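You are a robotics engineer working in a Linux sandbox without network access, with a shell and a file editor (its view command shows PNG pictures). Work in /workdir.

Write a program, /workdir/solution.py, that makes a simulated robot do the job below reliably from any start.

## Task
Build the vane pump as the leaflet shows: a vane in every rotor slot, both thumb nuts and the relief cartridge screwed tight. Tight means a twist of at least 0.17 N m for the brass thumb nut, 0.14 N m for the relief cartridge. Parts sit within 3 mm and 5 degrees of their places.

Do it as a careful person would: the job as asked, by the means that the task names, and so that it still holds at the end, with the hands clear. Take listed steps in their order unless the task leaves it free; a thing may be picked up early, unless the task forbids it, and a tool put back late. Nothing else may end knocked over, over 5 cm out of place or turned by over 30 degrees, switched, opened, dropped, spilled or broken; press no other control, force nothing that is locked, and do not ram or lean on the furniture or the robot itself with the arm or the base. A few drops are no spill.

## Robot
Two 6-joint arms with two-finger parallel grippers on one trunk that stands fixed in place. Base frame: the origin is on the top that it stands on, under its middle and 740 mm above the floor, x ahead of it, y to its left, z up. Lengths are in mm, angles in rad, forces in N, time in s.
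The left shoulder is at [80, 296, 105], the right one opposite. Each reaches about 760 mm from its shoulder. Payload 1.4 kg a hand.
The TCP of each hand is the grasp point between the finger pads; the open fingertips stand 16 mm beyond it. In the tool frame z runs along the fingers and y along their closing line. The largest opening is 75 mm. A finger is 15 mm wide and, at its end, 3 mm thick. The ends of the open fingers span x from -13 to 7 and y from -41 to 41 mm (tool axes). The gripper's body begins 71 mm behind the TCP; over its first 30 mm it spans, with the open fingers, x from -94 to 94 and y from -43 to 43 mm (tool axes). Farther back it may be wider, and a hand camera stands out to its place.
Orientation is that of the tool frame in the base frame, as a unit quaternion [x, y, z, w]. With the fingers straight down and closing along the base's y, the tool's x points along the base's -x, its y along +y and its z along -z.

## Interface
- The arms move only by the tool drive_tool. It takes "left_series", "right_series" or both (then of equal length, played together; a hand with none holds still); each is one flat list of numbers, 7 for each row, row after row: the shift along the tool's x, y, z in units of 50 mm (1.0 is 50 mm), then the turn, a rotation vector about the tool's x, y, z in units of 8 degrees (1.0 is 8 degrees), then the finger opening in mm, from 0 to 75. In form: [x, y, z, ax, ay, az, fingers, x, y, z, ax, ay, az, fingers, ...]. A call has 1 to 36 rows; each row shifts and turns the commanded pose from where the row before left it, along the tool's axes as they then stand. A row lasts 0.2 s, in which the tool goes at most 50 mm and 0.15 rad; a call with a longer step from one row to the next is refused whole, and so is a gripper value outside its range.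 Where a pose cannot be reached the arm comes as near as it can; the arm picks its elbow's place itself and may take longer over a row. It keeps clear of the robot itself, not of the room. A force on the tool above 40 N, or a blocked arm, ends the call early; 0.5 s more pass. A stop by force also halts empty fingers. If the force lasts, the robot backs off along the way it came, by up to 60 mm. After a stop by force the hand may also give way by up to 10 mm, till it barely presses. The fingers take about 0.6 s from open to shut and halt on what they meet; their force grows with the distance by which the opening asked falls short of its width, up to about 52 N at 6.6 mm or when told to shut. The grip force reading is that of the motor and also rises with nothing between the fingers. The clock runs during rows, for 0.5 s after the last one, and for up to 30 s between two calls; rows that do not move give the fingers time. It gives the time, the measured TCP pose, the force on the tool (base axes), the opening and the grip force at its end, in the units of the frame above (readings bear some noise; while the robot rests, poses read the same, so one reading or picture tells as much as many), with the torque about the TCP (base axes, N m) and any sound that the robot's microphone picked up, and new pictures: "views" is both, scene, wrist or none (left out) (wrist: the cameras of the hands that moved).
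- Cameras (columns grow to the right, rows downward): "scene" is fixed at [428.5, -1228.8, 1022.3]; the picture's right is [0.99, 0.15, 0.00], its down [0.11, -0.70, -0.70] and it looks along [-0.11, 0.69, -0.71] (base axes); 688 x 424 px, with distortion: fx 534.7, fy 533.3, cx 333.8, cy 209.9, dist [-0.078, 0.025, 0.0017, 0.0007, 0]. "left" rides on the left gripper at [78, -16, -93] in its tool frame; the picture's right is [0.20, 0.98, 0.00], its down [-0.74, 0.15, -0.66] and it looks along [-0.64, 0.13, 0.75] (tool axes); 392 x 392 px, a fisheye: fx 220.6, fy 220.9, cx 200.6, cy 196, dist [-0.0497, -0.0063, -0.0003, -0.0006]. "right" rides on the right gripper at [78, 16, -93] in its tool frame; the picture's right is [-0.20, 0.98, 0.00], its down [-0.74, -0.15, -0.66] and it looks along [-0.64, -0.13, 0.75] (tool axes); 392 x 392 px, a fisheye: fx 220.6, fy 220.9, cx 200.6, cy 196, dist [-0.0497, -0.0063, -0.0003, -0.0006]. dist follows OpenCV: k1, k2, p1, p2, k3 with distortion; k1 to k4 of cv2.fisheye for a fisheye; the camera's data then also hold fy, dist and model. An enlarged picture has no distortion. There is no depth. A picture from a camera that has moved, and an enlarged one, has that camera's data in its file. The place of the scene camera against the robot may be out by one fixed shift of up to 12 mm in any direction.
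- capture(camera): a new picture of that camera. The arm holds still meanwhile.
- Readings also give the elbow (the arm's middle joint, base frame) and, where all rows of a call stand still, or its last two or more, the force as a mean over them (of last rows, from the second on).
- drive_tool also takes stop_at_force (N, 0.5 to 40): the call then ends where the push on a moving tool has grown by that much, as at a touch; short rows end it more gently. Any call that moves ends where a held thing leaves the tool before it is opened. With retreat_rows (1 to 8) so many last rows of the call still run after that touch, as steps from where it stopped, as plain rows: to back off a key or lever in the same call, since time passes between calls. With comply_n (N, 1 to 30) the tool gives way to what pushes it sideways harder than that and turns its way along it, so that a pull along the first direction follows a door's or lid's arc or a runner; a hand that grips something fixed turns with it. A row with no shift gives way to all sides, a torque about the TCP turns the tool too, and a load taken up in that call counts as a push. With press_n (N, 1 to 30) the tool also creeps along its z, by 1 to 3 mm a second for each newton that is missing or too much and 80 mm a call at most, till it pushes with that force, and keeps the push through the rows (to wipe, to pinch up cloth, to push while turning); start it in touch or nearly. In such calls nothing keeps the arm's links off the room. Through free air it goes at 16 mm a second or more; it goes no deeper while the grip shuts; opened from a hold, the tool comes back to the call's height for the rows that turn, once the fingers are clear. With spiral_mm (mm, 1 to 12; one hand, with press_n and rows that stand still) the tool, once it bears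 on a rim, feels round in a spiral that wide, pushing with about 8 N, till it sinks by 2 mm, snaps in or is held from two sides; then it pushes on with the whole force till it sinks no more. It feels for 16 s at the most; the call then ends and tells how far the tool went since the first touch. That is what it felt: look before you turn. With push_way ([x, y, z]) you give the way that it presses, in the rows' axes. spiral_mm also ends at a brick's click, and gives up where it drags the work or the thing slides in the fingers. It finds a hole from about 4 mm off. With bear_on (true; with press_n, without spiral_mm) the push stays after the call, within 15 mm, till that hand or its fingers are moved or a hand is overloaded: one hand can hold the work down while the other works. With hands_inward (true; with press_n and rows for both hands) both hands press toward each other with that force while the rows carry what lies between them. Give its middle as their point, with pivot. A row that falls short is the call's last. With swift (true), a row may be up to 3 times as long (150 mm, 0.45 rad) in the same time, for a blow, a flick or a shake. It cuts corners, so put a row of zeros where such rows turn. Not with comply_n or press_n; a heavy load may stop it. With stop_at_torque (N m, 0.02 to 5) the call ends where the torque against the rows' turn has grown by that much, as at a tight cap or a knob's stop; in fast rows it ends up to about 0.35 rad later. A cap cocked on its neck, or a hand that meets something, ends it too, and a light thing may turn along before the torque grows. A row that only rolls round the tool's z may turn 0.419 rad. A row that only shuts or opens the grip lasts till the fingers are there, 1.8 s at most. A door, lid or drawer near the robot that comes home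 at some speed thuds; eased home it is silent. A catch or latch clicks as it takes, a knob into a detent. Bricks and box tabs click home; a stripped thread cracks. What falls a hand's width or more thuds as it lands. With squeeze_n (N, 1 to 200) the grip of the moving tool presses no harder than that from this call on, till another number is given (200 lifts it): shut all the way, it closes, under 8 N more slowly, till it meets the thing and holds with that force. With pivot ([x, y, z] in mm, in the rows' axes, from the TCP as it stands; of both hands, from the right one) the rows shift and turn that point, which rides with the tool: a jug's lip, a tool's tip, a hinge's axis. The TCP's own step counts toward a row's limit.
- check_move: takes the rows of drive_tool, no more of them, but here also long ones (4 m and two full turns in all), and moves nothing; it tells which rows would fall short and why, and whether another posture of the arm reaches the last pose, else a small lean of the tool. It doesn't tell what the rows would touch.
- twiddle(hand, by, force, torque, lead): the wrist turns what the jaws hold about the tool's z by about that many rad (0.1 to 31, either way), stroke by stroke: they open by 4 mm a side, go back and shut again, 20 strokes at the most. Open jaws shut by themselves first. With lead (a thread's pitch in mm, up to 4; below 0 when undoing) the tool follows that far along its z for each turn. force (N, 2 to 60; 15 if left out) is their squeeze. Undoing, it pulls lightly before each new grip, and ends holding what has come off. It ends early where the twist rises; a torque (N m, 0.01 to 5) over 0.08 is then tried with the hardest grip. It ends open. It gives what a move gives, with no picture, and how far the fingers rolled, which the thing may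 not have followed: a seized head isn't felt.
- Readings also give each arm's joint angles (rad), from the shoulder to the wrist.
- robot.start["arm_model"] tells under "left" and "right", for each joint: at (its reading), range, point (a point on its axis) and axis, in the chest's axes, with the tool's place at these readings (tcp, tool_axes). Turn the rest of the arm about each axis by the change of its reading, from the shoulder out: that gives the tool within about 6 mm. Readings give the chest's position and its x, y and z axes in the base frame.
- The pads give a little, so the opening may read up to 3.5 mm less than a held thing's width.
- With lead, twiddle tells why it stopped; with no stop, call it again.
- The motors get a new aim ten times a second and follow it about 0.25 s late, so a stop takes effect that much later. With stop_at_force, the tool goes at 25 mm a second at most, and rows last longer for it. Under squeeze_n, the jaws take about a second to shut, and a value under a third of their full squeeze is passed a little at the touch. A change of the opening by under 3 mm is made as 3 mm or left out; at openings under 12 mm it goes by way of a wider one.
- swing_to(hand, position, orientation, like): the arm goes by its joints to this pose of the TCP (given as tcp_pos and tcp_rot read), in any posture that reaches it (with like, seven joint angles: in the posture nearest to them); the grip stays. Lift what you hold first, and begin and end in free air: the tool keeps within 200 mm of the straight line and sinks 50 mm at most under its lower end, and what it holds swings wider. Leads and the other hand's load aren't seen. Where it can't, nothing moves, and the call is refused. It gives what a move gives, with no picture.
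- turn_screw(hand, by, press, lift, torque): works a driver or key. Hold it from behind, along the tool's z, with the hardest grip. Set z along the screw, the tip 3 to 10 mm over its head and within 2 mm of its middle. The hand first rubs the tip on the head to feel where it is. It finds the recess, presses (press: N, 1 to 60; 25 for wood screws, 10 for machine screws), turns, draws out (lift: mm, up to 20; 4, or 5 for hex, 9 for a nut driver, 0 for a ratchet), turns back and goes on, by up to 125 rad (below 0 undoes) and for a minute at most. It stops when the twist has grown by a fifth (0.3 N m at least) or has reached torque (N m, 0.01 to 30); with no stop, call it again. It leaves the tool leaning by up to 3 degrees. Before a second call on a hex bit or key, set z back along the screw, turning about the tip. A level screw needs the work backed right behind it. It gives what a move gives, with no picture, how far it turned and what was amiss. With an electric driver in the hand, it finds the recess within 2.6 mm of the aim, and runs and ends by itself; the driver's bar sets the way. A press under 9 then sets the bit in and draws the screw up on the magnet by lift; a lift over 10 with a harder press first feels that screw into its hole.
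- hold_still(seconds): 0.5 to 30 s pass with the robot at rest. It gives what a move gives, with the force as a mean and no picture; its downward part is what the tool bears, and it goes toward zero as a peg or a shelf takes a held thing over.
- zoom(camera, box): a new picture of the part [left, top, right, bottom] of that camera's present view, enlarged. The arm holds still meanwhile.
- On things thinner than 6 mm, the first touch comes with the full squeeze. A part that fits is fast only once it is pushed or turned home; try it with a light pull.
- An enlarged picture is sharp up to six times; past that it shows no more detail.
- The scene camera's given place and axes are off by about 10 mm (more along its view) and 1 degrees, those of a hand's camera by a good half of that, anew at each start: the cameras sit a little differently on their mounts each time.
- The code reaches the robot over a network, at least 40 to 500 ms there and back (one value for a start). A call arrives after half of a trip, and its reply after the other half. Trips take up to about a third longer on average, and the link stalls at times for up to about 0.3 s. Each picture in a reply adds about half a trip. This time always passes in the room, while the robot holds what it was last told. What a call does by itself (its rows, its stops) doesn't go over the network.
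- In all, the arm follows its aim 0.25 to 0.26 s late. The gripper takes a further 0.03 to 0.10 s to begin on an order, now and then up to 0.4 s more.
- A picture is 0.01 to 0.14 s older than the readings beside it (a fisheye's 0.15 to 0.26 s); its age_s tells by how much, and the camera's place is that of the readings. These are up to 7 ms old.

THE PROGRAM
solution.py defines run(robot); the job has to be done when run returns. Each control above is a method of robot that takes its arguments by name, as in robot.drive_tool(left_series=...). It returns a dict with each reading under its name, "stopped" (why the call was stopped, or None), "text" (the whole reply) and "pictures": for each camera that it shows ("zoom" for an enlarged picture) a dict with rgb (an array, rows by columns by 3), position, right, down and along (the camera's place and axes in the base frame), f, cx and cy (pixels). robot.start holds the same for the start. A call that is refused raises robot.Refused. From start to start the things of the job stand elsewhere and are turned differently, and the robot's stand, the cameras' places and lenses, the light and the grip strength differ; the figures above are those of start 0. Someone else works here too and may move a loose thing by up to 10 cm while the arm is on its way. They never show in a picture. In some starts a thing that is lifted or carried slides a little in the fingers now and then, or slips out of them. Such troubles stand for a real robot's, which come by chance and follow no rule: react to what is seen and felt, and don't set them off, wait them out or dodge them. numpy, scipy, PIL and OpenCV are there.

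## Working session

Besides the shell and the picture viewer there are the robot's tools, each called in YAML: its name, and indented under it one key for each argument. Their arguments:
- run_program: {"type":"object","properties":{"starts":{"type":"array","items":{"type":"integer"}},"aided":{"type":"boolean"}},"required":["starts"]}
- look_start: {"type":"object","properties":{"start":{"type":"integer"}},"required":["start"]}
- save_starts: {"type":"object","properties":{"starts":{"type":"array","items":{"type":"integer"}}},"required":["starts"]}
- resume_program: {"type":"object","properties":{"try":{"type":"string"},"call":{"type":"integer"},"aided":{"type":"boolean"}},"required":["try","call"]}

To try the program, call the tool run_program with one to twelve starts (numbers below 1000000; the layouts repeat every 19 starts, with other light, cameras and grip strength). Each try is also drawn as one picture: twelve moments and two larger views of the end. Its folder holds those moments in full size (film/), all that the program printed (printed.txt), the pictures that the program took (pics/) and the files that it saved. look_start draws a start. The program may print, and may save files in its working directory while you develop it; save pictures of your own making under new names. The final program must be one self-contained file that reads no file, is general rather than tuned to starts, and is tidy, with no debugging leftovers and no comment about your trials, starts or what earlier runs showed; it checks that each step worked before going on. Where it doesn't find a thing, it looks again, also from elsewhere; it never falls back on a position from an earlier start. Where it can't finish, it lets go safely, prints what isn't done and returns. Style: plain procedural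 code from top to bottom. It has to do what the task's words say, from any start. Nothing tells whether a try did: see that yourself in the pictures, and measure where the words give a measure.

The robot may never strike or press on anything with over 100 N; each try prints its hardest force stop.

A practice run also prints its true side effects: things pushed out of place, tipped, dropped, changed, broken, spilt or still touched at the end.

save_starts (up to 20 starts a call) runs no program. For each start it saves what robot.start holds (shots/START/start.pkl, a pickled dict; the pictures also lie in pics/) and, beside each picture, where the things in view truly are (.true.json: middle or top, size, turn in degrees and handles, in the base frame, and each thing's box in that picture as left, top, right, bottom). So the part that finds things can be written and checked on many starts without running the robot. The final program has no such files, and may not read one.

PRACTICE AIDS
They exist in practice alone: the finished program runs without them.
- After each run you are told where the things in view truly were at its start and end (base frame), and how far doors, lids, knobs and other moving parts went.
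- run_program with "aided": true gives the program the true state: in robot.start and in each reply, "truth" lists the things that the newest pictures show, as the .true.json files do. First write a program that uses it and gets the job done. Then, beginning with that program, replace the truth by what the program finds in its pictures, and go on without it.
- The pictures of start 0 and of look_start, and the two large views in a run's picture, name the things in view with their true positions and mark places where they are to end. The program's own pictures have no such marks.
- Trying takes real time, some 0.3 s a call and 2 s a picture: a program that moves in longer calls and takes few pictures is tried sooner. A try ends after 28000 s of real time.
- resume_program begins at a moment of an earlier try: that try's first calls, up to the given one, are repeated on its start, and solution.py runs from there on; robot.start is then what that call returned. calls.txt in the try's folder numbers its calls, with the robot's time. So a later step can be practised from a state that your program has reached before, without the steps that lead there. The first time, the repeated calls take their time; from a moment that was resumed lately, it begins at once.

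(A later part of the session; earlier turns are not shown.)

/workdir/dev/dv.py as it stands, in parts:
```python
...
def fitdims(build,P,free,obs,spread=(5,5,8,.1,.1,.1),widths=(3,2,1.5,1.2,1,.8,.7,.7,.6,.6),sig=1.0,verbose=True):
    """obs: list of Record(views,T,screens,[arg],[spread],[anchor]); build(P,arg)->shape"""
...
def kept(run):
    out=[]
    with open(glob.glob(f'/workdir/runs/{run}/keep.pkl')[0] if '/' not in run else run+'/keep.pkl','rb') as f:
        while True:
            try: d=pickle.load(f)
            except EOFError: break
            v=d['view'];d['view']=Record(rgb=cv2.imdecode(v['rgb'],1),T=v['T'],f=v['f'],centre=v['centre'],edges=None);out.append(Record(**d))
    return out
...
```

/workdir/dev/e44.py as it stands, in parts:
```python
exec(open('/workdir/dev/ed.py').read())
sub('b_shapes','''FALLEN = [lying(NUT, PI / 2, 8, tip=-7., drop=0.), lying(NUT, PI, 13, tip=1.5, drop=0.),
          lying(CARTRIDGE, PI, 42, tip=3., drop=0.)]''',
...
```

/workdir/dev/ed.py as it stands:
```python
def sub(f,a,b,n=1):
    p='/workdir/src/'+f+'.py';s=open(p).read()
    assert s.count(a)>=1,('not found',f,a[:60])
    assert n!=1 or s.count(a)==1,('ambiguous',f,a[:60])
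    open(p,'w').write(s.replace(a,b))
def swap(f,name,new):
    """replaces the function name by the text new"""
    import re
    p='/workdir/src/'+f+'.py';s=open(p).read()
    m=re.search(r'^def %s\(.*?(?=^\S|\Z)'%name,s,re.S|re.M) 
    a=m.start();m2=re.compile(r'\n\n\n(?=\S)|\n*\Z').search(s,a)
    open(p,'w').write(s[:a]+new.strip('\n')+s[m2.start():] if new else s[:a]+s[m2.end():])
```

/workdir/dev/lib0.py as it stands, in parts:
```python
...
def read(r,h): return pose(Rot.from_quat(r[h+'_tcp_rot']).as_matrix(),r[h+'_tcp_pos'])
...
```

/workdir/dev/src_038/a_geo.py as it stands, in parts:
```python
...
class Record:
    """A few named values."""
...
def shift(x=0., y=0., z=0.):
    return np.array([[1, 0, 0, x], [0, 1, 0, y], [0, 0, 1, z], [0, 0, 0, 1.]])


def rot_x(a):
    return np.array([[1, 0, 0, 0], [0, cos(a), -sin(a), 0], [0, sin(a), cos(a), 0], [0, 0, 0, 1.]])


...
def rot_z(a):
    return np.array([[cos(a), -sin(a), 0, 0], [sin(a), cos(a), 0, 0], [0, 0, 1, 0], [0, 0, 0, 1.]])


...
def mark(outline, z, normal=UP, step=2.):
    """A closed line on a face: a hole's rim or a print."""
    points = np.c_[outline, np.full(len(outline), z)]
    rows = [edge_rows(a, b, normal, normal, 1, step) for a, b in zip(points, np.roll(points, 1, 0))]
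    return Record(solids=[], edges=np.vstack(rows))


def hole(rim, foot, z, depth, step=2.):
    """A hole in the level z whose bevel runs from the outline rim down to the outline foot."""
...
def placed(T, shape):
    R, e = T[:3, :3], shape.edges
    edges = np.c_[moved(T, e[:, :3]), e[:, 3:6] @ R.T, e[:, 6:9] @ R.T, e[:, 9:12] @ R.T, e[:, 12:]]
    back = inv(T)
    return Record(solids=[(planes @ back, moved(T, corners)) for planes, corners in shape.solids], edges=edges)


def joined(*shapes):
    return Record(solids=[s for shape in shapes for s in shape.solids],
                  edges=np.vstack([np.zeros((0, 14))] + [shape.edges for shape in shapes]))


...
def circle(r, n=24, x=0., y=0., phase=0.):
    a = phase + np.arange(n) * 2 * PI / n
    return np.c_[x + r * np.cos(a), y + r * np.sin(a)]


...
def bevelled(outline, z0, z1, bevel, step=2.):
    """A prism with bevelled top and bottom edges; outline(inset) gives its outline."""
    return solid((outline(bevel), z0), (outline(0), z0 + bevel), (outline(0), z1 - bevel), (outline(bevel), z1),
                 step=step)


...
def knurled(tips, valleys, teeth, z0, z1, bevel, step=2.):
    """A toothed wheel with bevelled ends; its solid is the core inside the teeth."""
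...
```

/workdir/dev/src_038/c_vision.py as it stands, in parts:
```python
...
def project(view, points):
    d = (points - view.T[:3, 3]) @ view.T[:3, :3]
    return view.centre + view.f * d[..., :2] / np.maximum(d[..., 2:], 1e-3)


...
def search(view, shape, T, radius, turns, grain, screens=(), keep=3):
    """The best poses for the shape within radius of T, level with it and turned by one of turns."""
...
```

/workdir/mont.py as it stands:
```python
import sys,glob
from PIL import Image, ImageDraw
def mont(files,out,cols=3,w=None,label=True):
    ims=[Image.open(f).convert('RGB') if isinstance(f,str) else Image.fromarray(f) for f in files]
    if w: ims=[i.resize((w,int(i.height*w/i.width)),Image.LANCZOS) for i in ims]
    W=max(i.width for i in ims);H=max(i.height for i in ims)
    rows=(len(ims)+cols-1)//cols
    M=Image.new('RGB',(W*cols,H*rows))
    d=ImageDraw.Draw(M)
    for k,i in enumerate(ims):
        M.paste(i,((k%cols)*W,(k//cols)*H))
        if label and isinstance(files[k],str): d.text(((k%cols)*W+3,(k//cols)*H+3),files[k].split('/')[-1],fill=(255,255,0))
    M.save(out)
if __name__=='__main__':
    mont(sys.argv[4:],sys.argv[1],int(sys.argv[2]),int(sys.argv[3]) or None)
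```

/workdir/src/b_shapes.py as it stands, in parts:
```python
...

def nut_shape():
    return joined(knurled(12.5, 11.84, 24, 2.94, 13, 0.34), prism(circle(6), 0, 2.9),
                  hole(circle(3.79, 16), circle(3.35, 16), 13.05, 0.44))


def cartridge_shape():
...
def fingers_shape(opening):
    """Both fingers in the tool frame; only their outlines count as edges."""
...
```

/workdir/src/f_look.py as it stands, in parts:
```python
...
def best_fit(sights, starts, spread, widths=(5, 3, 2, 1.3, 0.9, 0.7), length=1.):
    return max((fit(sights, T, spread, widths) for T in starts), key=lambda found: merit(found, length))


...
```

```bash
cd /workdir; for d in runs/041_*; do echo == $d; awk '/STEP 2/{p=1} p' $d/log.txt | grep -v "dip \|CHECKPOINT\| pump \| wide " | cut -c1-135 | head -64; done
```

```text
== runs/041_start0
 102.2 STEP 2 topple ['thumb nut', 1]
 109.6 #26 thumb nut r f1106 score 0.42 len 1463 [ 2.75 -0.64 -0.01 -0.5  -0.29  0.04]
 109.6 #27 vane holder r f602 score 0.50 len 1294 [-2.96 -3.02 -2.09  0.03  2.12  0.83]
 109.6 plan thumb nut tilt 40.0 [-0.52 -0.12  2.42  0.34  0.51  0.73] [-0.73  0.64  1.59  1.35  0.44 -0.75]
 116.6 #28 thumb nut r f1462 score 0.42 len 2437 [ 2.29 -2.46  0.72  0.65  0.31  0.07]
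 120.0 #29 thumb nut r f1462 score 0.42 len 3063 [ 0.76  0.43 -0.4   0.19 -0.13  0.15]
 125.8 picked thumb nut miss 0.9 [0.99 1.02 0.29 0.   0.   0.  ] width 23.4 52.3
 128.7 #30 held thumb nut r f1462 score 0.47 len 2586 [-0.23  0.01  0.35  0.06  0.04  4.61]
 137.1 #31 held thumb nut r f1462 score 0.61 len 2637 [-0.02  0.02  0.09  0.01  0.05  0.02]
 145.4 set down [-7.2  -3.89 -2.33 -0.06  0.07 -0.02]
 153.6 #32 ? thumb nut r f1292 score 0.09 len 1675 [ -1.46 -14.14  -2.47   0.9    0.2   12.37]
 153.6 #33 ? thumb nut r f1292 score 0.49 len 1582 [  -3.6    -6.21    1.1    -8.35   12.14 -112.16]
 153.6 #34 ? thumb nut r f1292 score 0.11 len 1670 [ -0.4  -14.54  -0.9    0.05   0.25  -0.53]
 153.6 LIES 0 [ 342.27 -402.08   12.5 ]
 153.6 TRUTH top [([519.0, -596.0, 7.0], 36.0, 0), ([340.0, -401.0, 13.0], -22.0, 90)]
 158.6 STEP 3 recover ['thumb nut']
 160.5 #36 ? thumb nut r f1462 score 0.11 len 1292 [-2.05 -9.7  -2.83 -0.12  0.74  5.92]
 160.5 #37 ? thumb nut r f1462 score 0.47 len 1231 [ -12.54    1.69    7.22   -0.29   -1.23 -113.41]
 160.5 #38 ? thumb nut r f1462 score 0.12 len 1308 [  5.04 -13.16  -6.05  -0.04  -0.61   4.74]
 165.1 #39 ? thumb nut r f1298 score 0.09 len 1628 [ 6.56 -9.58 -1.94  0.53  0.64  9.31]
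 165.1 #40 ? thumb nut r f1298 score 0.49 len 1419 [   6.1    -2.87    3.15   11.34  -18.07 -111.95]
 165.1 #41 ? thumb nut r f1298 score 0.12 len 1682 [ 10.1  -11.35   0.53   0.22  -0.11  -1.46]
 169.8 #42 thumb nut r f1146 score 0.49 len 1316 [-0.22 -0.17  1.43  2.47 -0.24 -0.16]
 169.8 plan thumb nut tilt 35.0 [-0.8   0.4   1.96  1.04  0.55 -1.1 ] [ 1.24 -0.27  2.57  0.15 -0.04 -0.05]
 176.8 #43 thumb nut r f1462 score 0.00 len 2196 [11.03 -4.41 -0.05 -0.01  0.24 -5.2 ]
 176.8 #44 thumb nut r f715 score 0.05 len 958 [17.35 31.53 -0.63 -0.16  0.34  7.83]
 176.8 TROUBLE the thumb nut is not where it was
 176.8     sight_or_lose:266 < pick:86 < fetch:145 < turn_over:154 < nearest_loose:179 < recover:15 < attempt:49
 188.0 #46 ? thumb nut r f1462 score 0.11 len 1129 [-4.6  -2.07  3.52  0.34  0.44  7.71]
 188.0 #47 ? thumb nut r f1462 score 0.37 len 1197 [ -8.06   0.33   1.28   4.06   0.37 100.3 ]
 188.0 #48 ? thumb nut r f1462 score 0.13 len 1204 [-3.7  -2.44  5.39 -0.8  -1.18  8.08]
 193.1 #49 ? thumb nut r f1295 score 0.09 len 1631 [ 4.19 -1.58 -1.56  0.31  0.95 14.08]
 193.1 #50 ? thumb nut r f1295 score 0.39 len 1698 [ 1.5   0.45  2.74  4.4  -1.46 99.74]
 193.1 #51 ? thumb nut r f1295 score 0.12 len 1667 [ 8.49 -4.32 -2.18  0.57  1.12 -6.01]
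 197.5 #52 thumb nut r f1272 score 0.39 len 1700 [-1.11 -0.34  1.24  2.01 -0.49 -0.93]
 197.5 plan thumb nut tilt 35.0 [ 0.02  0.25  2.16  0.64 -0.6   1.73] [ 1.24 -0.27  2.57  0.15 -0.04 -0.05]
 206.5 #53 thumb nut r f1462 score 0.43 len 2480 [ 0.13 -4.22 -2.88  2.33 -0.01 -0.83]
 209.8 #54 thumb nut r f1462 score 0.50 len 2676 [-0.77  0.14 -0.79  2.5   0.4  -0.06]
 215.5 picked thumb nut miss 0.9 [ 0.56  0.81 -0.24 -0.    0.01  0.  ] width 23.4 52.1
 218.5 #55 held thumb nut r f1462 score 0.54 len 2302 [-0.05  0.09  0.41 -3.73  0.25  0.16]
 226.1 #56 held thumb nut r f1462 score 0.49 len 2301 [ 0.03 -0.01  0.01 -0.01 -0.02 -0.03]
 234.2 set down [ 5.14 -0.7  -1.92  0.    0.02 -0.  ]
 241.4 #57 ? thumb nut r f1295 score 0.34 len 1697 [-2.71  0.05 -2.34  0.34  0.6  11.58]
 241.4 #58 ? thumb nut r f1295 score 0.14 len 1775 [ -5.06   0.06  -0.57   4.73   3.4  114.89]
 241.4 #59 ? thumb nut r f1295 score 0.32 len 1763 [-2.64  0.01  0.47  0.25  0.62 -3.42]
 241.4 RECOVERED thumb nut False [ 385.14 -420.18    0.  ]
 241.4 TRUTH rec [([519.0, -596.0, 7.0], 36.0, 0), ([385.0, -420.0, 7.0], -119.0, 180)]
 241.4 STEP 4 topple ['relief cartridge', 1]
 247.4 #60 relief cartridge r f758 score 0.47 len 1219 [-3.75  3.66 -1.77  4.41 -0.46 -0.21]
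 252.1 relay relief cartridge right tilt 0.0 26 [-0.13  0.82  1.07  1.26 -0.01 -1.75] [165.84 -19.43  13.  ]
 272.8 #61 relief cartridge r f1016 score 0.48 len 2434 [ 1.2  -0.18  0.02  4.52  0.23  0.32]
 276.5 #62 relief cartridge r f983 score 0.48 len 2839 [-0.12  0.31 -0.16  4.64  0.01  0.35]
 279.3 picked relief cartridge miss 0.9 [ 0.86 -0.1  -0.34  0.01  0.01  0.  ] width 24.4 51.9
 282.2 #63 held relief cartridge r f935 score 0.55 len 2335 [-0.04 -0.01 -0.46 -0.28 -0.22  0.54]
 290.8 #64 held relief cartridge r f938 score 0.50 len 2340 [ 0.01 -0.01 -0.08  0.    0.03 -0.02]
 297.8 set down [-0.41  0.9   0.23  0.    0.05  0.  ]
 301.7 plan relief cartridge tilt 44.00000000000003 [ 1.24 -0.3   2.61  0.11 -0.03 -0.04] [ 1.34  0.56  1.71  1.32 -0.31  0.56]
 308.1 #65 relief cartridge r f1244 score 0.57 len 2352 [ 0.58 -1.    2.12 -6.81 -3.16 -0.03]
 311.6 #66 relief cartridge r f1462 score 0.58 len 3131 [ 0.55 -0.02  0.98 -6.64 -0.17 -0.14]
 317.9 picked relief cartridge miss 0.7 [ 0.62 -1.85  0.42  0.01 -0.01 -0.  ] width 24.4 52.4
 320.7 #67 held relief cartridge r f1432 score 0.55 len 3049 [-1.28  0.16 -0.38  1.75 -0.13  1.58]
 328.3 #68 held relief cartridge r f1401 score 0.71 len 2876 [-0.05 -0.03  0.12  0.23  0.31 -4.7 ]
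 335.6 set down [-10.93  -4.62  -0.36  -0.08   0.09  -0.02]
 344.0 #69 ? relief cartridge r f575 score 0.18 len 1023 [  -1.18   -3.54   -2.93   -4.55   10.81 -119.5 ]
== runs/041_start11
 123.5 STEP 2 topple ['thumb nut', 2]
 135.5 #33 thumb nut l f962 score 0.37 len 1275 [-1.57 -2.26  2.91 -0.48  0.72 -0.02]
 135.5 #34 vane holder l f149 score 0.46 len 1630 [ 1.02 -4.15  0.44 -1.02  0.62 -0.44]
 149.5 relay thumb nut left tilt 40.0 25 [-1.2  -0.09  2.36  1.06 -0.69 -1.87] [255.38 411.38   0.  ]
 177.1 #35 thumb nut l f1344 score 0.42 len 2795 [ -1.55  -0.86   0.58  -0.08  -0.13 -15.1 ]
 181.6 #36 thumb nut l f1462 score 0.42 len 3070 [ 0.19 -0.35  0.01 -0.09 -0.13 -0.11]
 185.3 picked thumb nut miss 1.0 [-0.68 -1.26 -0.42 -0.   -0.   -0.  ] width 23.5 55.6
 188.3 #37 held thumb nut l f1462 score 0.51 len 2537 [ 0.63  0.01  0.23  0.05 -0.12  0.18]
 202.8 #38 held thumb nut l f1462 score 0.46 len 2536 [ 0.01 -0.08 -0.01 -0.04 -0.   -0.  ]
 211.2 set down [-0.67  1.69 -2.73 -0.03 -0.06 -0.  ]
 215.5 plan thumb nut tilt 28.0 [ 0.61  0.58  1.7   1.41 -0.07  0.16] [ 0.66 -0.43  2.7   0.05  0.09  0.09]
 223.6 #39 thumb nut l f1368 score 0.34 len 1897 [ 1.41 -0.65  6.19  0.87  3.56 -0.91]
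 227.8 #40 thumb nut l f1462 score 0.59 len 2499 [-0.7  -0.43 -4.4  -0.41  0.04  0.17]
 231.4 picked thumb nut miss 0.6 [ 0.49  0.13 -0.41  0.   -0.01  0.  ] width 23.5 56.1
 235.0 #41 held thumb nut l f1462 score 0.53 len 2353 [-0.04 -0.12 -0.36 -0.26 -0.14  5.08]
 242.1 #42 held thumb nut l f1462 score 0.66 len 2371 [-0.01  0.01  0.01  0.01  0.01  0.  ]
 250.2 set down [-4.86 -1.38 -2.68  0.01 -0.03  0.  ]
 258.3 #43 ? thumb nut l f1267 score 0.09 len 1641 [-12.13   1.91  -4.39  -0.15   0.43   8.73]
 258.3 #44 ? thumb nut l f1267 score 0.28 len 1754 [ -12.94   -0.94    0.11    0.2    -1.65 -157.36]
 258.3 #45 ? thumb nut l f1267 score 0.09 len 1725 [-12.87   1.01   0.22  -0.67  -0.01  11.33]
 258.3 LIES 0 [281.03 433.26  12.5 ]
 258.3 TRUTH top [([281.0, 432.0, 12.0], 115.0, 90), ([375.0, -91.0, 7.0], 33.0, 0)]
 262.9 #46 thumb nut l f1078 score 0.44 len 1418 [ 0.57  0.1  -1.02 -4.81 -0.15  1.95]
 266.3 relay thumb nut left tilt 0.0 25 [ 0.53  0.16  2.03  0.95  0.   -0.1 ] [346.78 403.66  12.5 ]
 276.3 #47 thumb nut l f1462 score 0.47 len 2474 [-1.48  0.36 -0.09 10.18  0.26 -0.03]
 280.5 #48 thumb nut l f1462 score 0.16 len 2942 [-2.54  0.02 -3.17  2.72 -0.88 -1.17]
 280.5 TROUBLE the thumb nut is not where it was
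 280.5     sight_or_lose:266 < pick:92 < relay:122 < fetch:146 < turn_over:154 < topple:11 < attempt:49
 347.9 #55 ? thumb nut r f1328 score 0.46 len 1826 [-0.7  -6.31 -0.68 -0.64  0.57 21.45]
 347.9 #56 ? thumb nut r f1328 score 0.11 len 1734 [   2.35   -4.96   -4.57    0.51    1.15 -159.28]
 347.9 #57 ? thumb nut r f1328 score 0.37 len 1897 [-0.66 -6.27  2.19 -0.73  0.39 -8.54]
 363.7 #58 thumb nut l f1069 score 0.43 len 1358 [ 3.09 -0.42  5.17 -0.54  0.05  0.12]
 363.7 plan thumb nut tilt 35.0 [-1.18  0.91  1.09  1.13  0.61 -1.59] [ 0.67 -0.34  2.58  0.21  0.07  0.09]
 371.1 #59 thumb nut l f1462 score 0.55 len 2035 [-0.07 -3.51  2.   -0.14  0.23  0.03]
 375.3 #60 thumb nut l f1462 score 0.57 len 2216 [-0.11 -0.61 -1.53  0.14  0.17 -0.03]
 386.7 picked thumb nut miss 1.4 [-0.33 -0.77  0.83  0.   -0.    0.  ] width 23.2 56.0
 390.3 #61 held thumb nut l f1462 score 0.68 len 2004 [-0.08  0.02 -0.42 -0.09  0.   -5.17]
 398.4 #62 held thumb nut l f1462 score 0.50 len 2004 [ 0.01  0.   -0.   -0.01 -0.04 -0.  ]
 406.4 set down [ 1.48 -0.07  1.68  0.01 -0.01 -0.  ]
 422.6 #63 ? thumb nut r f1277 score 0.10 len 1583 [-7.1  13.82 -1.69 -0.14  1.12  2.63]
 422.6 #64 ? thumb nut r f1277 score 0.47 len 1734 [ -9.95  12.45   0.15   8.25  -9.25 -91.65]
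 422.6 #65 ? thumb nut r f1277 score 0.12 len 1679 [-8.43 13.94  4.07  0.79 -0.02 10.71]
 422.6 LIES 0 [267.97 -49.29  12.5 ]
 422.6 TRUTH top [([281.0, 432.0, 12.0], 115.0, 90), ([267.0, -51.0, 12.0], 87.0, 90)]
 438.3 #66 thumb nut l f1049 score 0.32 len 1445 [-4.48  3.86  2.58 -4.37  0.05 -0.64]
 446.8 relay thumb nut left tilt 0.0 25 [-1.09  0.69  1.24  1.21  0.   -0.52] [349.79 403.15  12.5 ]
 481.2 #67 thumb nut l f1462 score 0.38 len 2687 [ 1.02  1.76  0.91 -4.25 -0.21  0.22]
 485.3 #68 thumb nut l f1462 score 0.44 len 3062 [ 2.13 -0.17 -0.37 -4.36 -0.14 -0.19]
 490.1 picked thumb nut miss 0.6 [ 0.45  0.03 -0.73 -0.01  0.01  0.  ] width 23.5 55.7
 493.7 #69 held thumb nut l f1462 score 0.43 len 2739 [ 0.67  0.1   0.04 -0.25  0.02 -0.16]
 502.9 #70 held thumb nut l f1462 score 0.43 len 2739 [ 0.02  0.   -0.03  0.01  0.02 -0.01]
 512.8 set down [-1.96  0.78 -1.8   0.01  0.04 -0.  ]
 517.4 plan thumb nut tilt 44.00000000000003 [ 0.33 -0.33  2.61  0.13  0.04  0.04] [ 0.62  0.58  1.67  1.37 -0.28  0.5 ]
 524.5 #71 thumb nut l f1462 score 0.39 len 2333 [-2.16  0.2  -0.77 11.82 -1.93  0.7 ]
 528.8 #72 thumb nut l f1462 score 0.40 len 2353 [ 2.31 -0.32 -1.52 -2.87  0.04  0.12]
 535.3 picked thumb nut miss 0.4 [ 0.19  0.46  0.28 -0.   -0.   -0.  ] width 23.2 56.0
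 538.7 #73 held thumb nut l f1462 score 0.37 len 2044 [ 0.65  0.08  0.52 -3.11 -0.22 -0.19]
 546.7 #74 held thumb nut l f1462 score 0.51 len 2045 [-0.03 -0.02  0.15 -0.01  0.08  0.06]
 554.9 set down [-9.17  4.54 -2.5   0.06  0.08  0.02]
 563.4 #75 ? thumb nut l f1295 score 0.43 len 1713 [ 0.25  1.14 -0.86  0.35  0.31  1.02]
 563.4 #76 ? thumb nut l f1295 score 0.10 len 1638 [   2.49    2.32   -3.59    1.35   -3.41 -152.26]
 563.4 #77 ? thumb nut l f1295 score 0.35 len 1779 [0.28 1.14 2.   0.37 0.29 1.05]
 563.4 LIES usual [306.66 381.85   0.  ]
 563.4 TRUTH top [([272.0, 430.0, 12.0], 105.0, 90), ([305.0, 382.0, 7.0], -93.0, 0)]
== runs/041_start2
 203.0 STEP 2 topple ['thumb nut', 1]
 212.9 #44 thumb nut r f1081 score 0.35 len 1438 [ 3.9  -1.37  0.45 -0.65  0.24  0.22]
 212.9 #45 vane holder r f183 score 0.45 len 1561 [-3.22 -2.41  0.94  0.69  0.67  0.3 ]
 212.9 #46 thumb nut r f1274 score 0.04 len 1077 [ 2.55 29.99  1.84 -0.11 -0.09 -0.12]
 226.8 #47 thumb nut l f1462 score 0.37 len 1281 [ 1.71 -1.61 -0.96  0.81 -0.26  0.58]
 226.8 #48 thumb nut l f1462 score 0.38 len 1185 [-4.57 39.01 -0.59  0.2   0.07 -1.77]
 240.1 #49 thumb nut r f1223 score 0.37 len 1612 [-1.76  2.06  0.54 -0.78  0.27 -0.61]
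 240.1 plan thumb nut tilt 40.0 [-0.48 -0.33  2.59  0.27  0.34  0.46] [ 1.45  0.6   1.66  1.29 -0.47  0.81]
 246.2 #50 thumb nut r f1462 score 0.36 len 2569 [ 2.82 -1.09  0.71  0.39  0.11 -0.25]
 249.9 #51 thumb nut r f1462 score 0.38 len 3109 [ 1.58  0.29 -0.8   0.03 -0.11  0.32]
 255.0 picked thumb nut miss 0.3 [-0.1  -0.33  0.16  0.01 -0.   -0.  ] width 23.5 52.2
 258.2 #52 held thumb nut r f1462 score 0.46 len 2626 [ 0.18 -0.11  0.14 -0.16  0.05 -4.95]
 265.4 #53 held thumb nut r f1462 score 0.54 len 2626 [-0.01  0.01  0.04 -0.01  0.04 -0.04]
 274.2 set down [-12.42   7.81   0.18   0.07   0.1    0.  ]
 282.1 #54 ? thumb nut r f1306 score 0.08 len 1620 [9.9  5.97 1.84 1.42 1.11 7.33]
 282.1 #55 ? thumb nut r f1306 score 0.37 len 1664 [  3.41   4.28   2.87 -16.64  -7.49  43.38]
 282.1 #56 ? thumb nut r f1306 score 0.09 len 1724 [11.08  3.67  0.97  0.98  0.09 -1.53]
 282.1 LIES 0 [ 298.89 -386.87   12.5 ]
 282.1 TRUTH top [([98.0, -175.0, 7.0], 14.0, 0), ([298.0, -386.0, 13.0], -46.0, 90)]
 287.0 STEP 3 recover ['thumb nut']
 291.7 #58 ? thumb nut r f1462 score 0.09 len 1335 [-1.21 -6.63 -4.67  0.65 -0.26  5.75]
 291.7 #59 ? thumb nut r f1462 score 0.36 len 1370 [-1.51 -2.77  0.58 -2.22 -0.73 43.17]
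 291.7 #60 ? thumb nut r f1462 score 0.09 len 1394 [-1.72 -6.53 -2.67 -0.13 -0.18 -0.14]
 300.6 #61 ? thumb nut r f1287 score 0.08 len 1666 [ 6.37  2.58  2.99  0.76 -0.09 -1.76]
 300.6 #62 ? thumb nut r f1287 score 0.37 len 1659 [  0.45   0.82   3.2  -16.91  -7.32  43.37]
 300.6 #63 ? thumb nut r f1287 score 0.08 len 1696 [ 8.49  0.3   0.89  0.94 -0.65  9.17]
 305.6 #64 thumb nut r f1138 score 0.37 len 1467 [ 0.54  0.15  3.2  -2.94 -0.12 -0.33]
 305.6 plan thumb nut tilt 35.0 [ 0.02  0.51  1.81  1.3  -0.39  0.64] [-0.33 -0.27  2.57  0.14 -0.04 -0.05]
 312.4 #65 thumb nut r f1462 score 0.41 len 2591 [ 2.01 -0.72 -2.12 -2.21  0.97  0.07]
 316.0 #66 thumb nut r f1462 score 0.51 len 2796 [ 0.13 -0.32 -0.46 -2.12  0.52 -0.07]
 320.3 picked thumb nut miss 0.8 [ 0.59  0.49  0.82  0.    0.01 -0.  ] width 23.5 51.8
 323.5 #67 held thumb nut r f1449 score 0.56 len 2289 [ 0.72  0.06 -0.39  2.31  0.39 -0.1 ]
 330.5 #68 held thumb nut r f1462 score 0.55 len 2310 [ 0.04 -0.01 -0.03  0.03 -0.01  0.03]
 337.7 set down [ 5.53 -3.22  0.11  0.01  0.02 -0.01]
 344.8 #69 ? thumb nut r f1342 score 0.36 len 1765 [-4.17 -0.58  0.45 -0.51  0.02  9.6 ]
 344.8 #70 ? thumb nut r f1342 score 0.09 len 1779 [ -2.05  -1.29  -1.98   1.5    2.15 159.49]
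 344.8 #71 ? thumb nut r f1342 score 0.28 len 1836 [-4.18 -0.55  3.38 -0.48 -0.04 -5.39]
 344.8 RECOVERED thumb nut False [ 322.14 -348.04    0.  ]
 344.8 TRUTH rec [([98.0, -175.0, 7.0], 14.0, 0), ([321.0, -346.0, 7.0], -158.0, 0)]
 344.8 STEP 4 topple ['relief cartridge', 1]
 352.1 #72 relief cartridge r f939 score 0.48 len 1678 [ -7.63  -1.16   4.53 -12.06   0.08  -0.14]
 356.8 relay relief cartridge right tilt 0.0 26 [-1.1   0.56  1.47  1.11  0.    0.47] [ 289.89 -429.08   13.  ]
 372.9 #73 relief cartridge r f1106 score 0.36 len 2620 [ -1.28  -0.26  -0.59 -11.97  -0.04   0.09]
 376.5 #74 relief cartridge r f1110 score 0.41 len 2688 [-0.59 -0.12 -0.39  5.89 -0.13  0.04]
 380.6 picked relief cartridge miss 1.0 [-0.23  0.14  0.63  0.    0.01 -0.  ] width 24.5 51.9
 383.8 #75 held relief cartridge r f1058 score 0.48 len 2434 [ 0.2   0.08 -0.08 -6.61 -0.11 -0.03]
 388.4 #76 held relief cartridge r f1058 score 0.52 len 2462 [-0.   -0.02  0.   -0.08  0.01  0.  ]
 396.9 set down [ 2.06 -1.32 -0.91 -0.04 -0.05  0.  ]
 400.5 plan relief cartridge tilt 28.0 [-0.24  0.57  1.7   1.34 -0.28  0.58] [-0.33 -0.17  2.56 -0.07 -0.05 -0.04]
 405.8 #77 relief cartridge r f931 score 0.46 len 2276 [ 3.18 -2.29  1.27 17.8   2.14 -0.09]
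 409.5 #78 relief cartridge r f977 score 0.48 len 2959 [-1.44  0.08 -0.09 -2.19 -0.2   0.05]
 416.7 picked relief cartridge miss 0.5 [ 0.37  0.17 -0.25  0.    0.    0.  ] width 24.8 51.8
 419.9 #79 held relief cartridge r f938 score 0.54 len 2599 [-0.45  0.03  0.01  4.83  0.06  0.07]
 427.2 #80 held relief cartridge r f935 score 0.42 len 2682 [-0.   -0.    0.01  0.03  0.02 -0.06]
 434.3 set down [-8.99 -2.46  0.81  0.01 -0.02 -0.01]
 442.0 #81 ? relief cartridge r f565 score 0.13 len 963 [ -9.2    5.94  -3.85  -1.17 -10.88 139.57]
 442.0 #82 ? relief cartridge r f565 score 0.43 len 848 [-7.15  4.28  1.42 -0.88  0.35 31.48]
 442.0 LIES 2 [ 290.44 -429.5    -0.06]
 442.0 TRUTH top [([289.0, -427.0, 21.0], 127.0, 180)]
 445.7 STEP 5 recover ['relief cartridge']
 448.7 #84 ? relief cartridge r f927 score 0.20 len 1060 [ -1.02  -9.73  -1.26   7.45   8.02 100.59]
 448.7 #85 ? relief cartridge r f927 score 0.44 len 1050 [ -0.96 -10.54   0.94  -0.62  -0.33  -4.09]
 453.7 #86 ? relief cartridge r f565 score 0.17 len 997 [ -0.65   1.3   -1.68   1.36   2.12 140.24]
 453.7 #87 ? relief cartridge r f565 score 0.42 len 879 [ 0.99 -0.11  0.69 -0.84  0.28 13.59]
== runs/041_start3
 118.0 STEP 2 topple ['thumb nut', 2]
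 122.5 #34 thumb nut r f943 score 0.41 len 1258 [ 2.74  0.64 -0.58 -0.33  0.01 15.03]
 122.5 #35 vane holder r f519 score 0.70 len 1238 [ 1.08  0.11 -2.09  0.38  0.18  0.34]
 122.5 plan thumb nut tilt 44.00000000000003 [-0.06  0.05  2.34 -0.    0.11  0.12] [-0.01  0.63  1.57  1.35 -0.38  0.72]
 129.9 #36 thumb nut r f1462 score 0.37 len 2519 [ 6.24  0.05  0.26  0.57  0.01 -0.11]
 133.5 #37 thumb nut r f1462 score 0.42 len 3096 [ 1.13  0.88 -0.63  0.09 -0.12  0.33]
 138.3 picked thumb nut miss 0.6 [ 0.17 -0.15 -0.58 -0.01 -0.   -0.  ] width 23.4 56.0
 141.3 #38 held thumb nut r f1462 score 0.54 len 2583 [-0.02  0.06  0.03  0.07  0.02  4.86]
 149.0 #39 held thumb nut r f1462 score 0.63 len 2589 [-0.02  0.02  0.09  0.01  0.07 -0.01]
 158.7 set down [-4.16 -2.35 -2.91 -0.04  0.04 -0.  ]
 166.4 #40 ? thumb nut r f1353 score 0.10 len 1746 [  4.86 -14.03  -1.4    0.15   0.21   3.58]
 166.4 #41 ? thumb nut r f1353 score 0.46 len 1780 [  1.57 -11.38  -0.61   8.89   9.2   89.02]
 166.4 #42 ? thumb nut r f1353 score 0.13 len 1769 [  3.77 -13.06   3.15  -0.83   0.48  -2.11]
 166.4 LIES 0 [ 396.8  -369.25   12.5 ]
 166.4 TRUTH top [([395.0, -366.0, 13.0], -1.0, 90), ([685.0, -285.0, 7.0], -46.0, 0)]
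 171.1 #43 thumb nut r f1173 score 0.43 len 1539 [-0.33  0.16 -0.35 -3.46  0.53 -0.14]
 171.1 plan thumb nut tilt 35.0 [-0.56  0.67  1.55  1.27  0.51 -0.94] [-0.33 -0.27  2.57  0.15 -0.04 -0.05]
 177.6 #44 thumb nut r f1462 score 0.46 len 2617 [ 0.1   1.11 -1.4  12.29 -0.27  0.34]
 181.0 #45 thumb nut r f1462 score 0.49 len 2810 [-0.32 -1.55 -0.55 -2.83 -0.1   0.14]
 183.5 picked thumb nut miss 0.7 [ 0.7  -0.78 -0.08  0.01  0.01  0.  ] width 23.4 55.8
 186.6 #46 held thumb nut r f1462 score 0.55 len 2541 [-0.17  0.   -0.35  0.68 -0.17 -0.06]
 193.6 #47 held thumb nut r f1462 score 0.47 len 2541 [-0.04  0.01 -0.03 -0.04 -0.14 -0.02]
 200.2 set down [-3.35 -0.88  1.31 -0.   -0.01  0.01]
 207.4 #48 ? thumb nut r f1300 score 0.47 len 1721 [-7.67  2.63 -0.55 -0.12  0.47 13.06]
 207.4 #49 ? thumb nut r f1300 score 0.11 len 1853 [ -8.74   3.25  -1.6    4.19   0.23 -25.01]
 207.4 #50 ? thumb nut r f1300 score 0.36 len 1805 [-7.79  2.73  2.31  1.46  2.58 13.03]
 207.4 LIES usual [ 378.2 -417.     0. ]
 207.4 TRUTH top [([377.0, -416.0, 7.0], 84.0, 0), ([685.0, -285.0, 7.0], -46.0, 0)]
 212.1 STEP 3 recover ['thumb nut']
 213.9 #52 ? thumb nut r f1462 score 0.39 len 1000 [-0.36 -3.43  0.75 -0.36  0.44 17.54]
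 213.9 #53 ? thumb nut r f1462 score 0.14 len 1034 [ -9.82  -2.89  -0.93   3.47  -0.18 -32.84]
 213.9 #54 ? thumb nut r f1462 score 0.33 len 1049 [ 1.42 -3.26  2.77 -0.32  0.3  17.57]
 213.9 #55 ? thumb nut r f1462 score 0.43 len 1312 [ 8.38 -7.29 -0.79 -0.26 -0.16 13.33]
 213.9 #56 ? thumb nut r f1462 score 0.18 len 1306 [  4.79  -5.28   0.71   4.69  -4.22 150.51]
 213.9 #57 ? thumb nut r f1462 score 0.36 len 1381 [ 8.42 -7.31  2.04 -0.25 -0.16 13.31]
 219.8 #58 ? thumb nut r f1303 score 0.46 len 1752 [ 0.89 -0.7  -0.81 -0.28  0.3  12.98]
 219.8 #59 ? thumb nut r f1303 score 0.09 len 1730 [ -2.11   1.21  -1.13   1.7    1.07 152.4 ]
 219.8 #60 ? thumb nut r f1303 score 0.35 len 1819 [ 0.7  -0.56  2.2   0.89  2.32 -1.96]
 219.8 RECOVERED thumb nut False [ 378.9  -418.03    0.  ]
 219.8 TRUTH rec [([377.0, -416.0, 7.0], 84.0, 0), ([685.0, -285.0, 7.0], -46.0, 0)]
 219.8 STEP 4 withdraw []
 230.3 cpu 47.456339353
```

```bash
cd /workdir; cat > dev/t42.py <<'EOF'
exec(open('/workdir/dev/dv.py').read())
from PIL import Image
ims=[]
for run,n in (('041_start0',57),('041_start0',33),('041_start0',53),('041_start3',48),('041_start3',44),('041_start2',55)):
    d=next(k for k in kept(run) if k.n==n);v=d.view
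    c=project(v,d.T[:3,3]);h=int(22*v.f/norm(v.T[:3,3]-d.T[:3,3]))
    im=cv2.getRectSubPix(v.rgb,(2*h,2*h),(float(c[0]),float(c[1])))
    ims.append(cv2.resize(im,(450,450),interpolation=cv2.INTER_CUBIC))
Image.fromarray(np.vstack([np.hstack(ims[:3]),np.hstack(ims[3:])])).save('v/a.png')
EOF
python dev/t42.py
```

```text
(no output)
```

View /workdir/v/a.png

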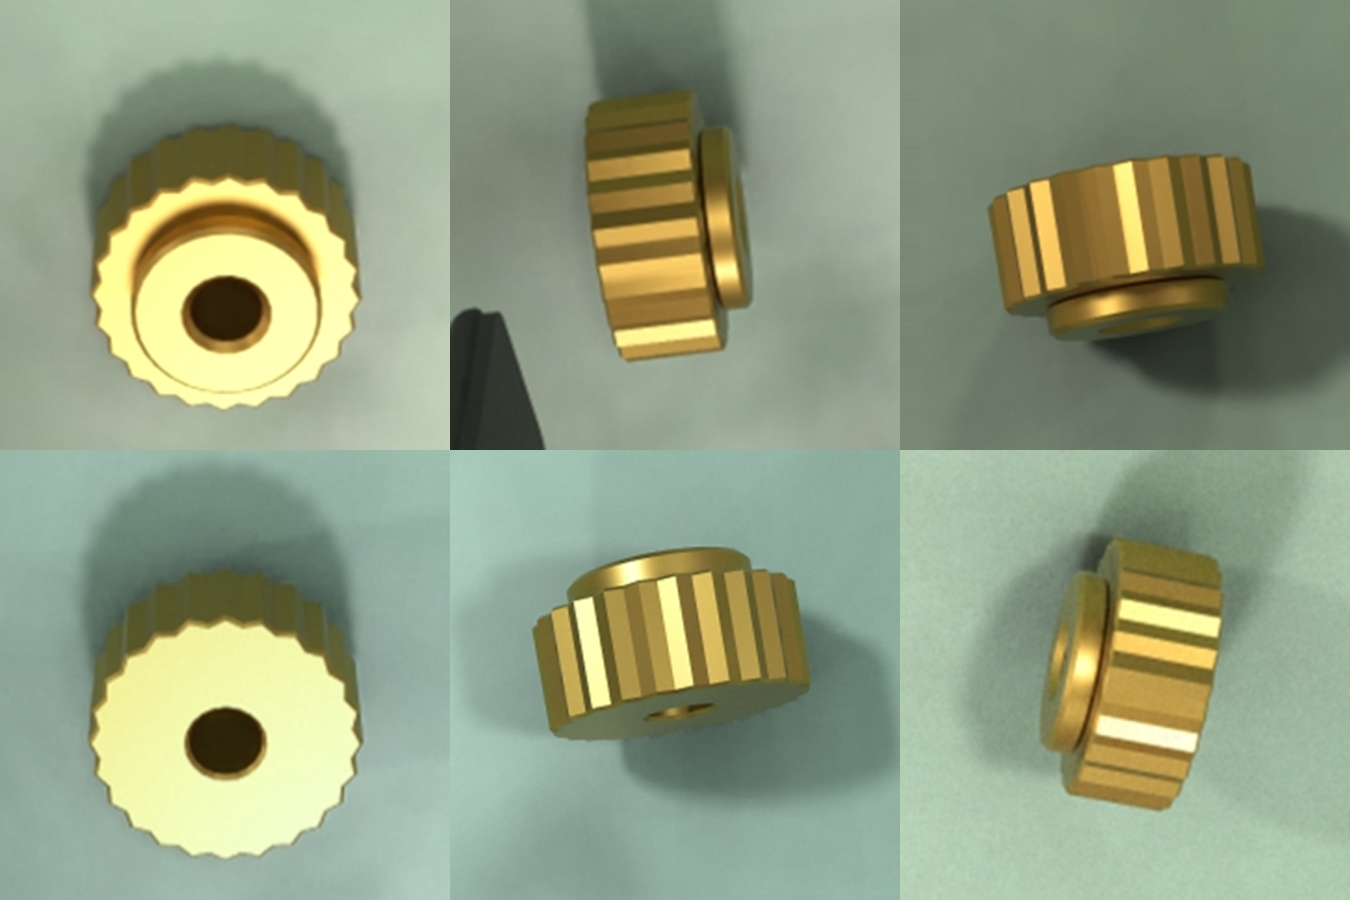

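```bash
cd /workdir; cat > dev/t43.py <<'EOF'
exec(open('/workdir/dev/dv.py').read())
def build(P,arg=None):
    return joined(knurled(12.5, 11.84, 24, 2.94, 13, 0.34), bevelled(lambda i: circle(P['r']-i),0,2.9,P['b']),
                  hole(circle(3.79, 16), circle(3.35, 16), 13.05, 0.44), placed(rot_x(PI),hole(circle(P['h'], 16), circle(P['h2'], 16), 0.05, P['d'])))
P=dict(r=8.5,b=.5,h=4,h2=3.35,d=.6)
obs=[]
K={r:{k.n:k for k in kept(r)} for r in ('041_start0','041_start3','041_start2','041_start11')}
for run,n,i in (('041_start0',59,1),('041_start0',33,0),('041_start0',40,0),('041_start3',44,0),('041_start3',45,0),('041_start2',55,0),('041_start2',66,0),('041_start11',68,0)):
    d=K[run][n];o=Record(views=[d.view],T=d.T@FALLEN[i].turned,screens=[placed(d.hand,fingers_shape(d.width))]);obs.append(o)
P=fitdims(build,P,list(P),obs,widths=(6,5,4,3,2,1.5,1.2,1,.8,.7,.7))
print([round(o.score,2) for o in obs])
EOF
python dev/t43.py
```

```text
score 0.449 r=8.72(0.01) b=0.43(0.01) h=4.11(0.03) h2=3.77(0.03) d=2.95(0.03)
[np.float64(0.49), np.float64(0.48), np.float64(0.5), np.float64(0.38), np.float64(0.43), np.float64(0.41), np.float64(0.54), np.float64(0.36)]
```

```bash
cd /workdir; cat > dev/e45.py <<'EOF'
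exec(open('/workdir/dev/ed.py').read())
swap('b_shapes','nut_shape','''
def nut_shape():
    return joined(knurled(12.5, 11.84, 24, 2.94, 13, 0.34), bevelled(lambda i: circle(8.72 - i), 0, 2.9, 0.43),
                  hole(circle(3.79, 16), circle(3.35, 16), 13.05, 0.44), placed(rot_x(PI), mark(circle(4.1, 16), 0.05)))
''')
EOF
python dev/e45.py
cat > dev/t44.py <<'EOF'
exec(open('/workdir/dev/dv.py').read())
for run in ('041_start0','041_start3','041_start2','041_start11'):
    K=kept(run);last=None
    for d in K:
        if d.tag!='? thumb nut' or d.clock<140 or (last is not None and np.array_equal(last,d.view.rgb)): continue
        last=d.view.rgb;view=d.view;place=np.r_[d.T0[:2,3],10];screens=[placed(d.hand,fingers_shape(d.width))]
        tr=d.truth['things'] if isinstance(d.truth,dict) else d.truth or []
        out=[]
        for kind in [NUT]+FALLEN[:2]:
            grain = max(kind.radius / 50, 1.5 * norm(view.T[:3, 3] - place) / view.f)
            T, turns = shift(*place[:2], kind.rest), np.arange(0, kind.period, 2 * grain / kind.radius)
            starts = [U @ spin for _, U in search(view, kind.shape, T, 16, turns, grain, screens) for spin in kind.spins]
            spread = (5, 5, 3, 0.1 if kind.rolls else 0.02, 0.02, 0.1)
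            f=best_fit([(view, kind.shape, screens)], starts, spread, (7, 5, 3, 2, 1.3, 0.9, 0.7))
            s='%.2f'%f.score
            if kind.rolls:
                g=best_fit([(view, kind.shape, screens)], [f.T@shift(1.5)@rot_z(PI)@shift(-1.5)@sp for sp in kind.spins], spread, (7, 5, 3, 2, 1.3, 0.9, 0.7));s+='/%.2f'%g.score
            out.append(s)
        print(run,d.n,'dist %d'%norm(view.T[:3,3]-place),out)
EOF
python dev/t44.py
```

```text
041_start0 32 dist 226 ['0.10', '0.49/0.34', '0.11']
041_start0 36 dist 324 ['0.11', '0.47/0.34', '0.12']
041_start0 39 dist 230 ['0.10', '0.49/0.36', '0.11']
041_start0 46 dist 364 ['0.12', '0.42/0.34', '0.13']
041_start0 49 dist 232 ['0.09', '0.49/0.36', '0.11']
041_start0 57 dist 225 ['0.34', '0.15/0.11', '0.52']
041_start3 40 dist 226 ['0.10', '0.53/0.43', '0.11']
041_start3 48 dist 230 ['0.47', '0.11/0.09', '0.28']
041_start3 52 dist 541 ['0.38', '0.12/0.11', '0.27']
041_start3 55 dist 311 ['0.43', '0.18/0.14', '0.26']
041_start3 58 dist 221 ['0.46', '0.10/0.09', '0.27']
041_start2 43 dist 754 ['0.23', '0.15/0.12', '0.19']
041_start2 54 dist 233 ['0.08', '0.41/0.30', '0.10']
041_start2 58 dist 318 ['0.08', '0.36/0.25', '0.08']
041_start2 61 dist 231 ['0.08', '0.41/0.30', '0.10']
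041_start2 69 dist 227 ['0.36', '0.09/0.07', '0.22']
041_start11 43 dist 227 ['0.08', '0.29/0.21', '0.10']
041_start11 55 dist 219 ['0.46', '0.10/0.10', '0.28']
041_start11 63 dist 231 ['0.10', '0.52/0.43', '0.11']
041_start11 75 dist 226 ['0.43', '0.11/0.10', '0.27']
041_start11 79 dist 821 ['0.07', '0.10/0.08', '0.12']
041_start11 82 dist 321 ['0.39', '0.11/0.10', '0.24']
041_start11 85 dist 357 ['0.11', '0.45/0.33', '0.12']
041_start11 88 dist 230 ['0.08', '0.48/0.33', '0.09']
041_start11 95 dist 221 ['0.46', '0.12/0.11', '0.29']
```

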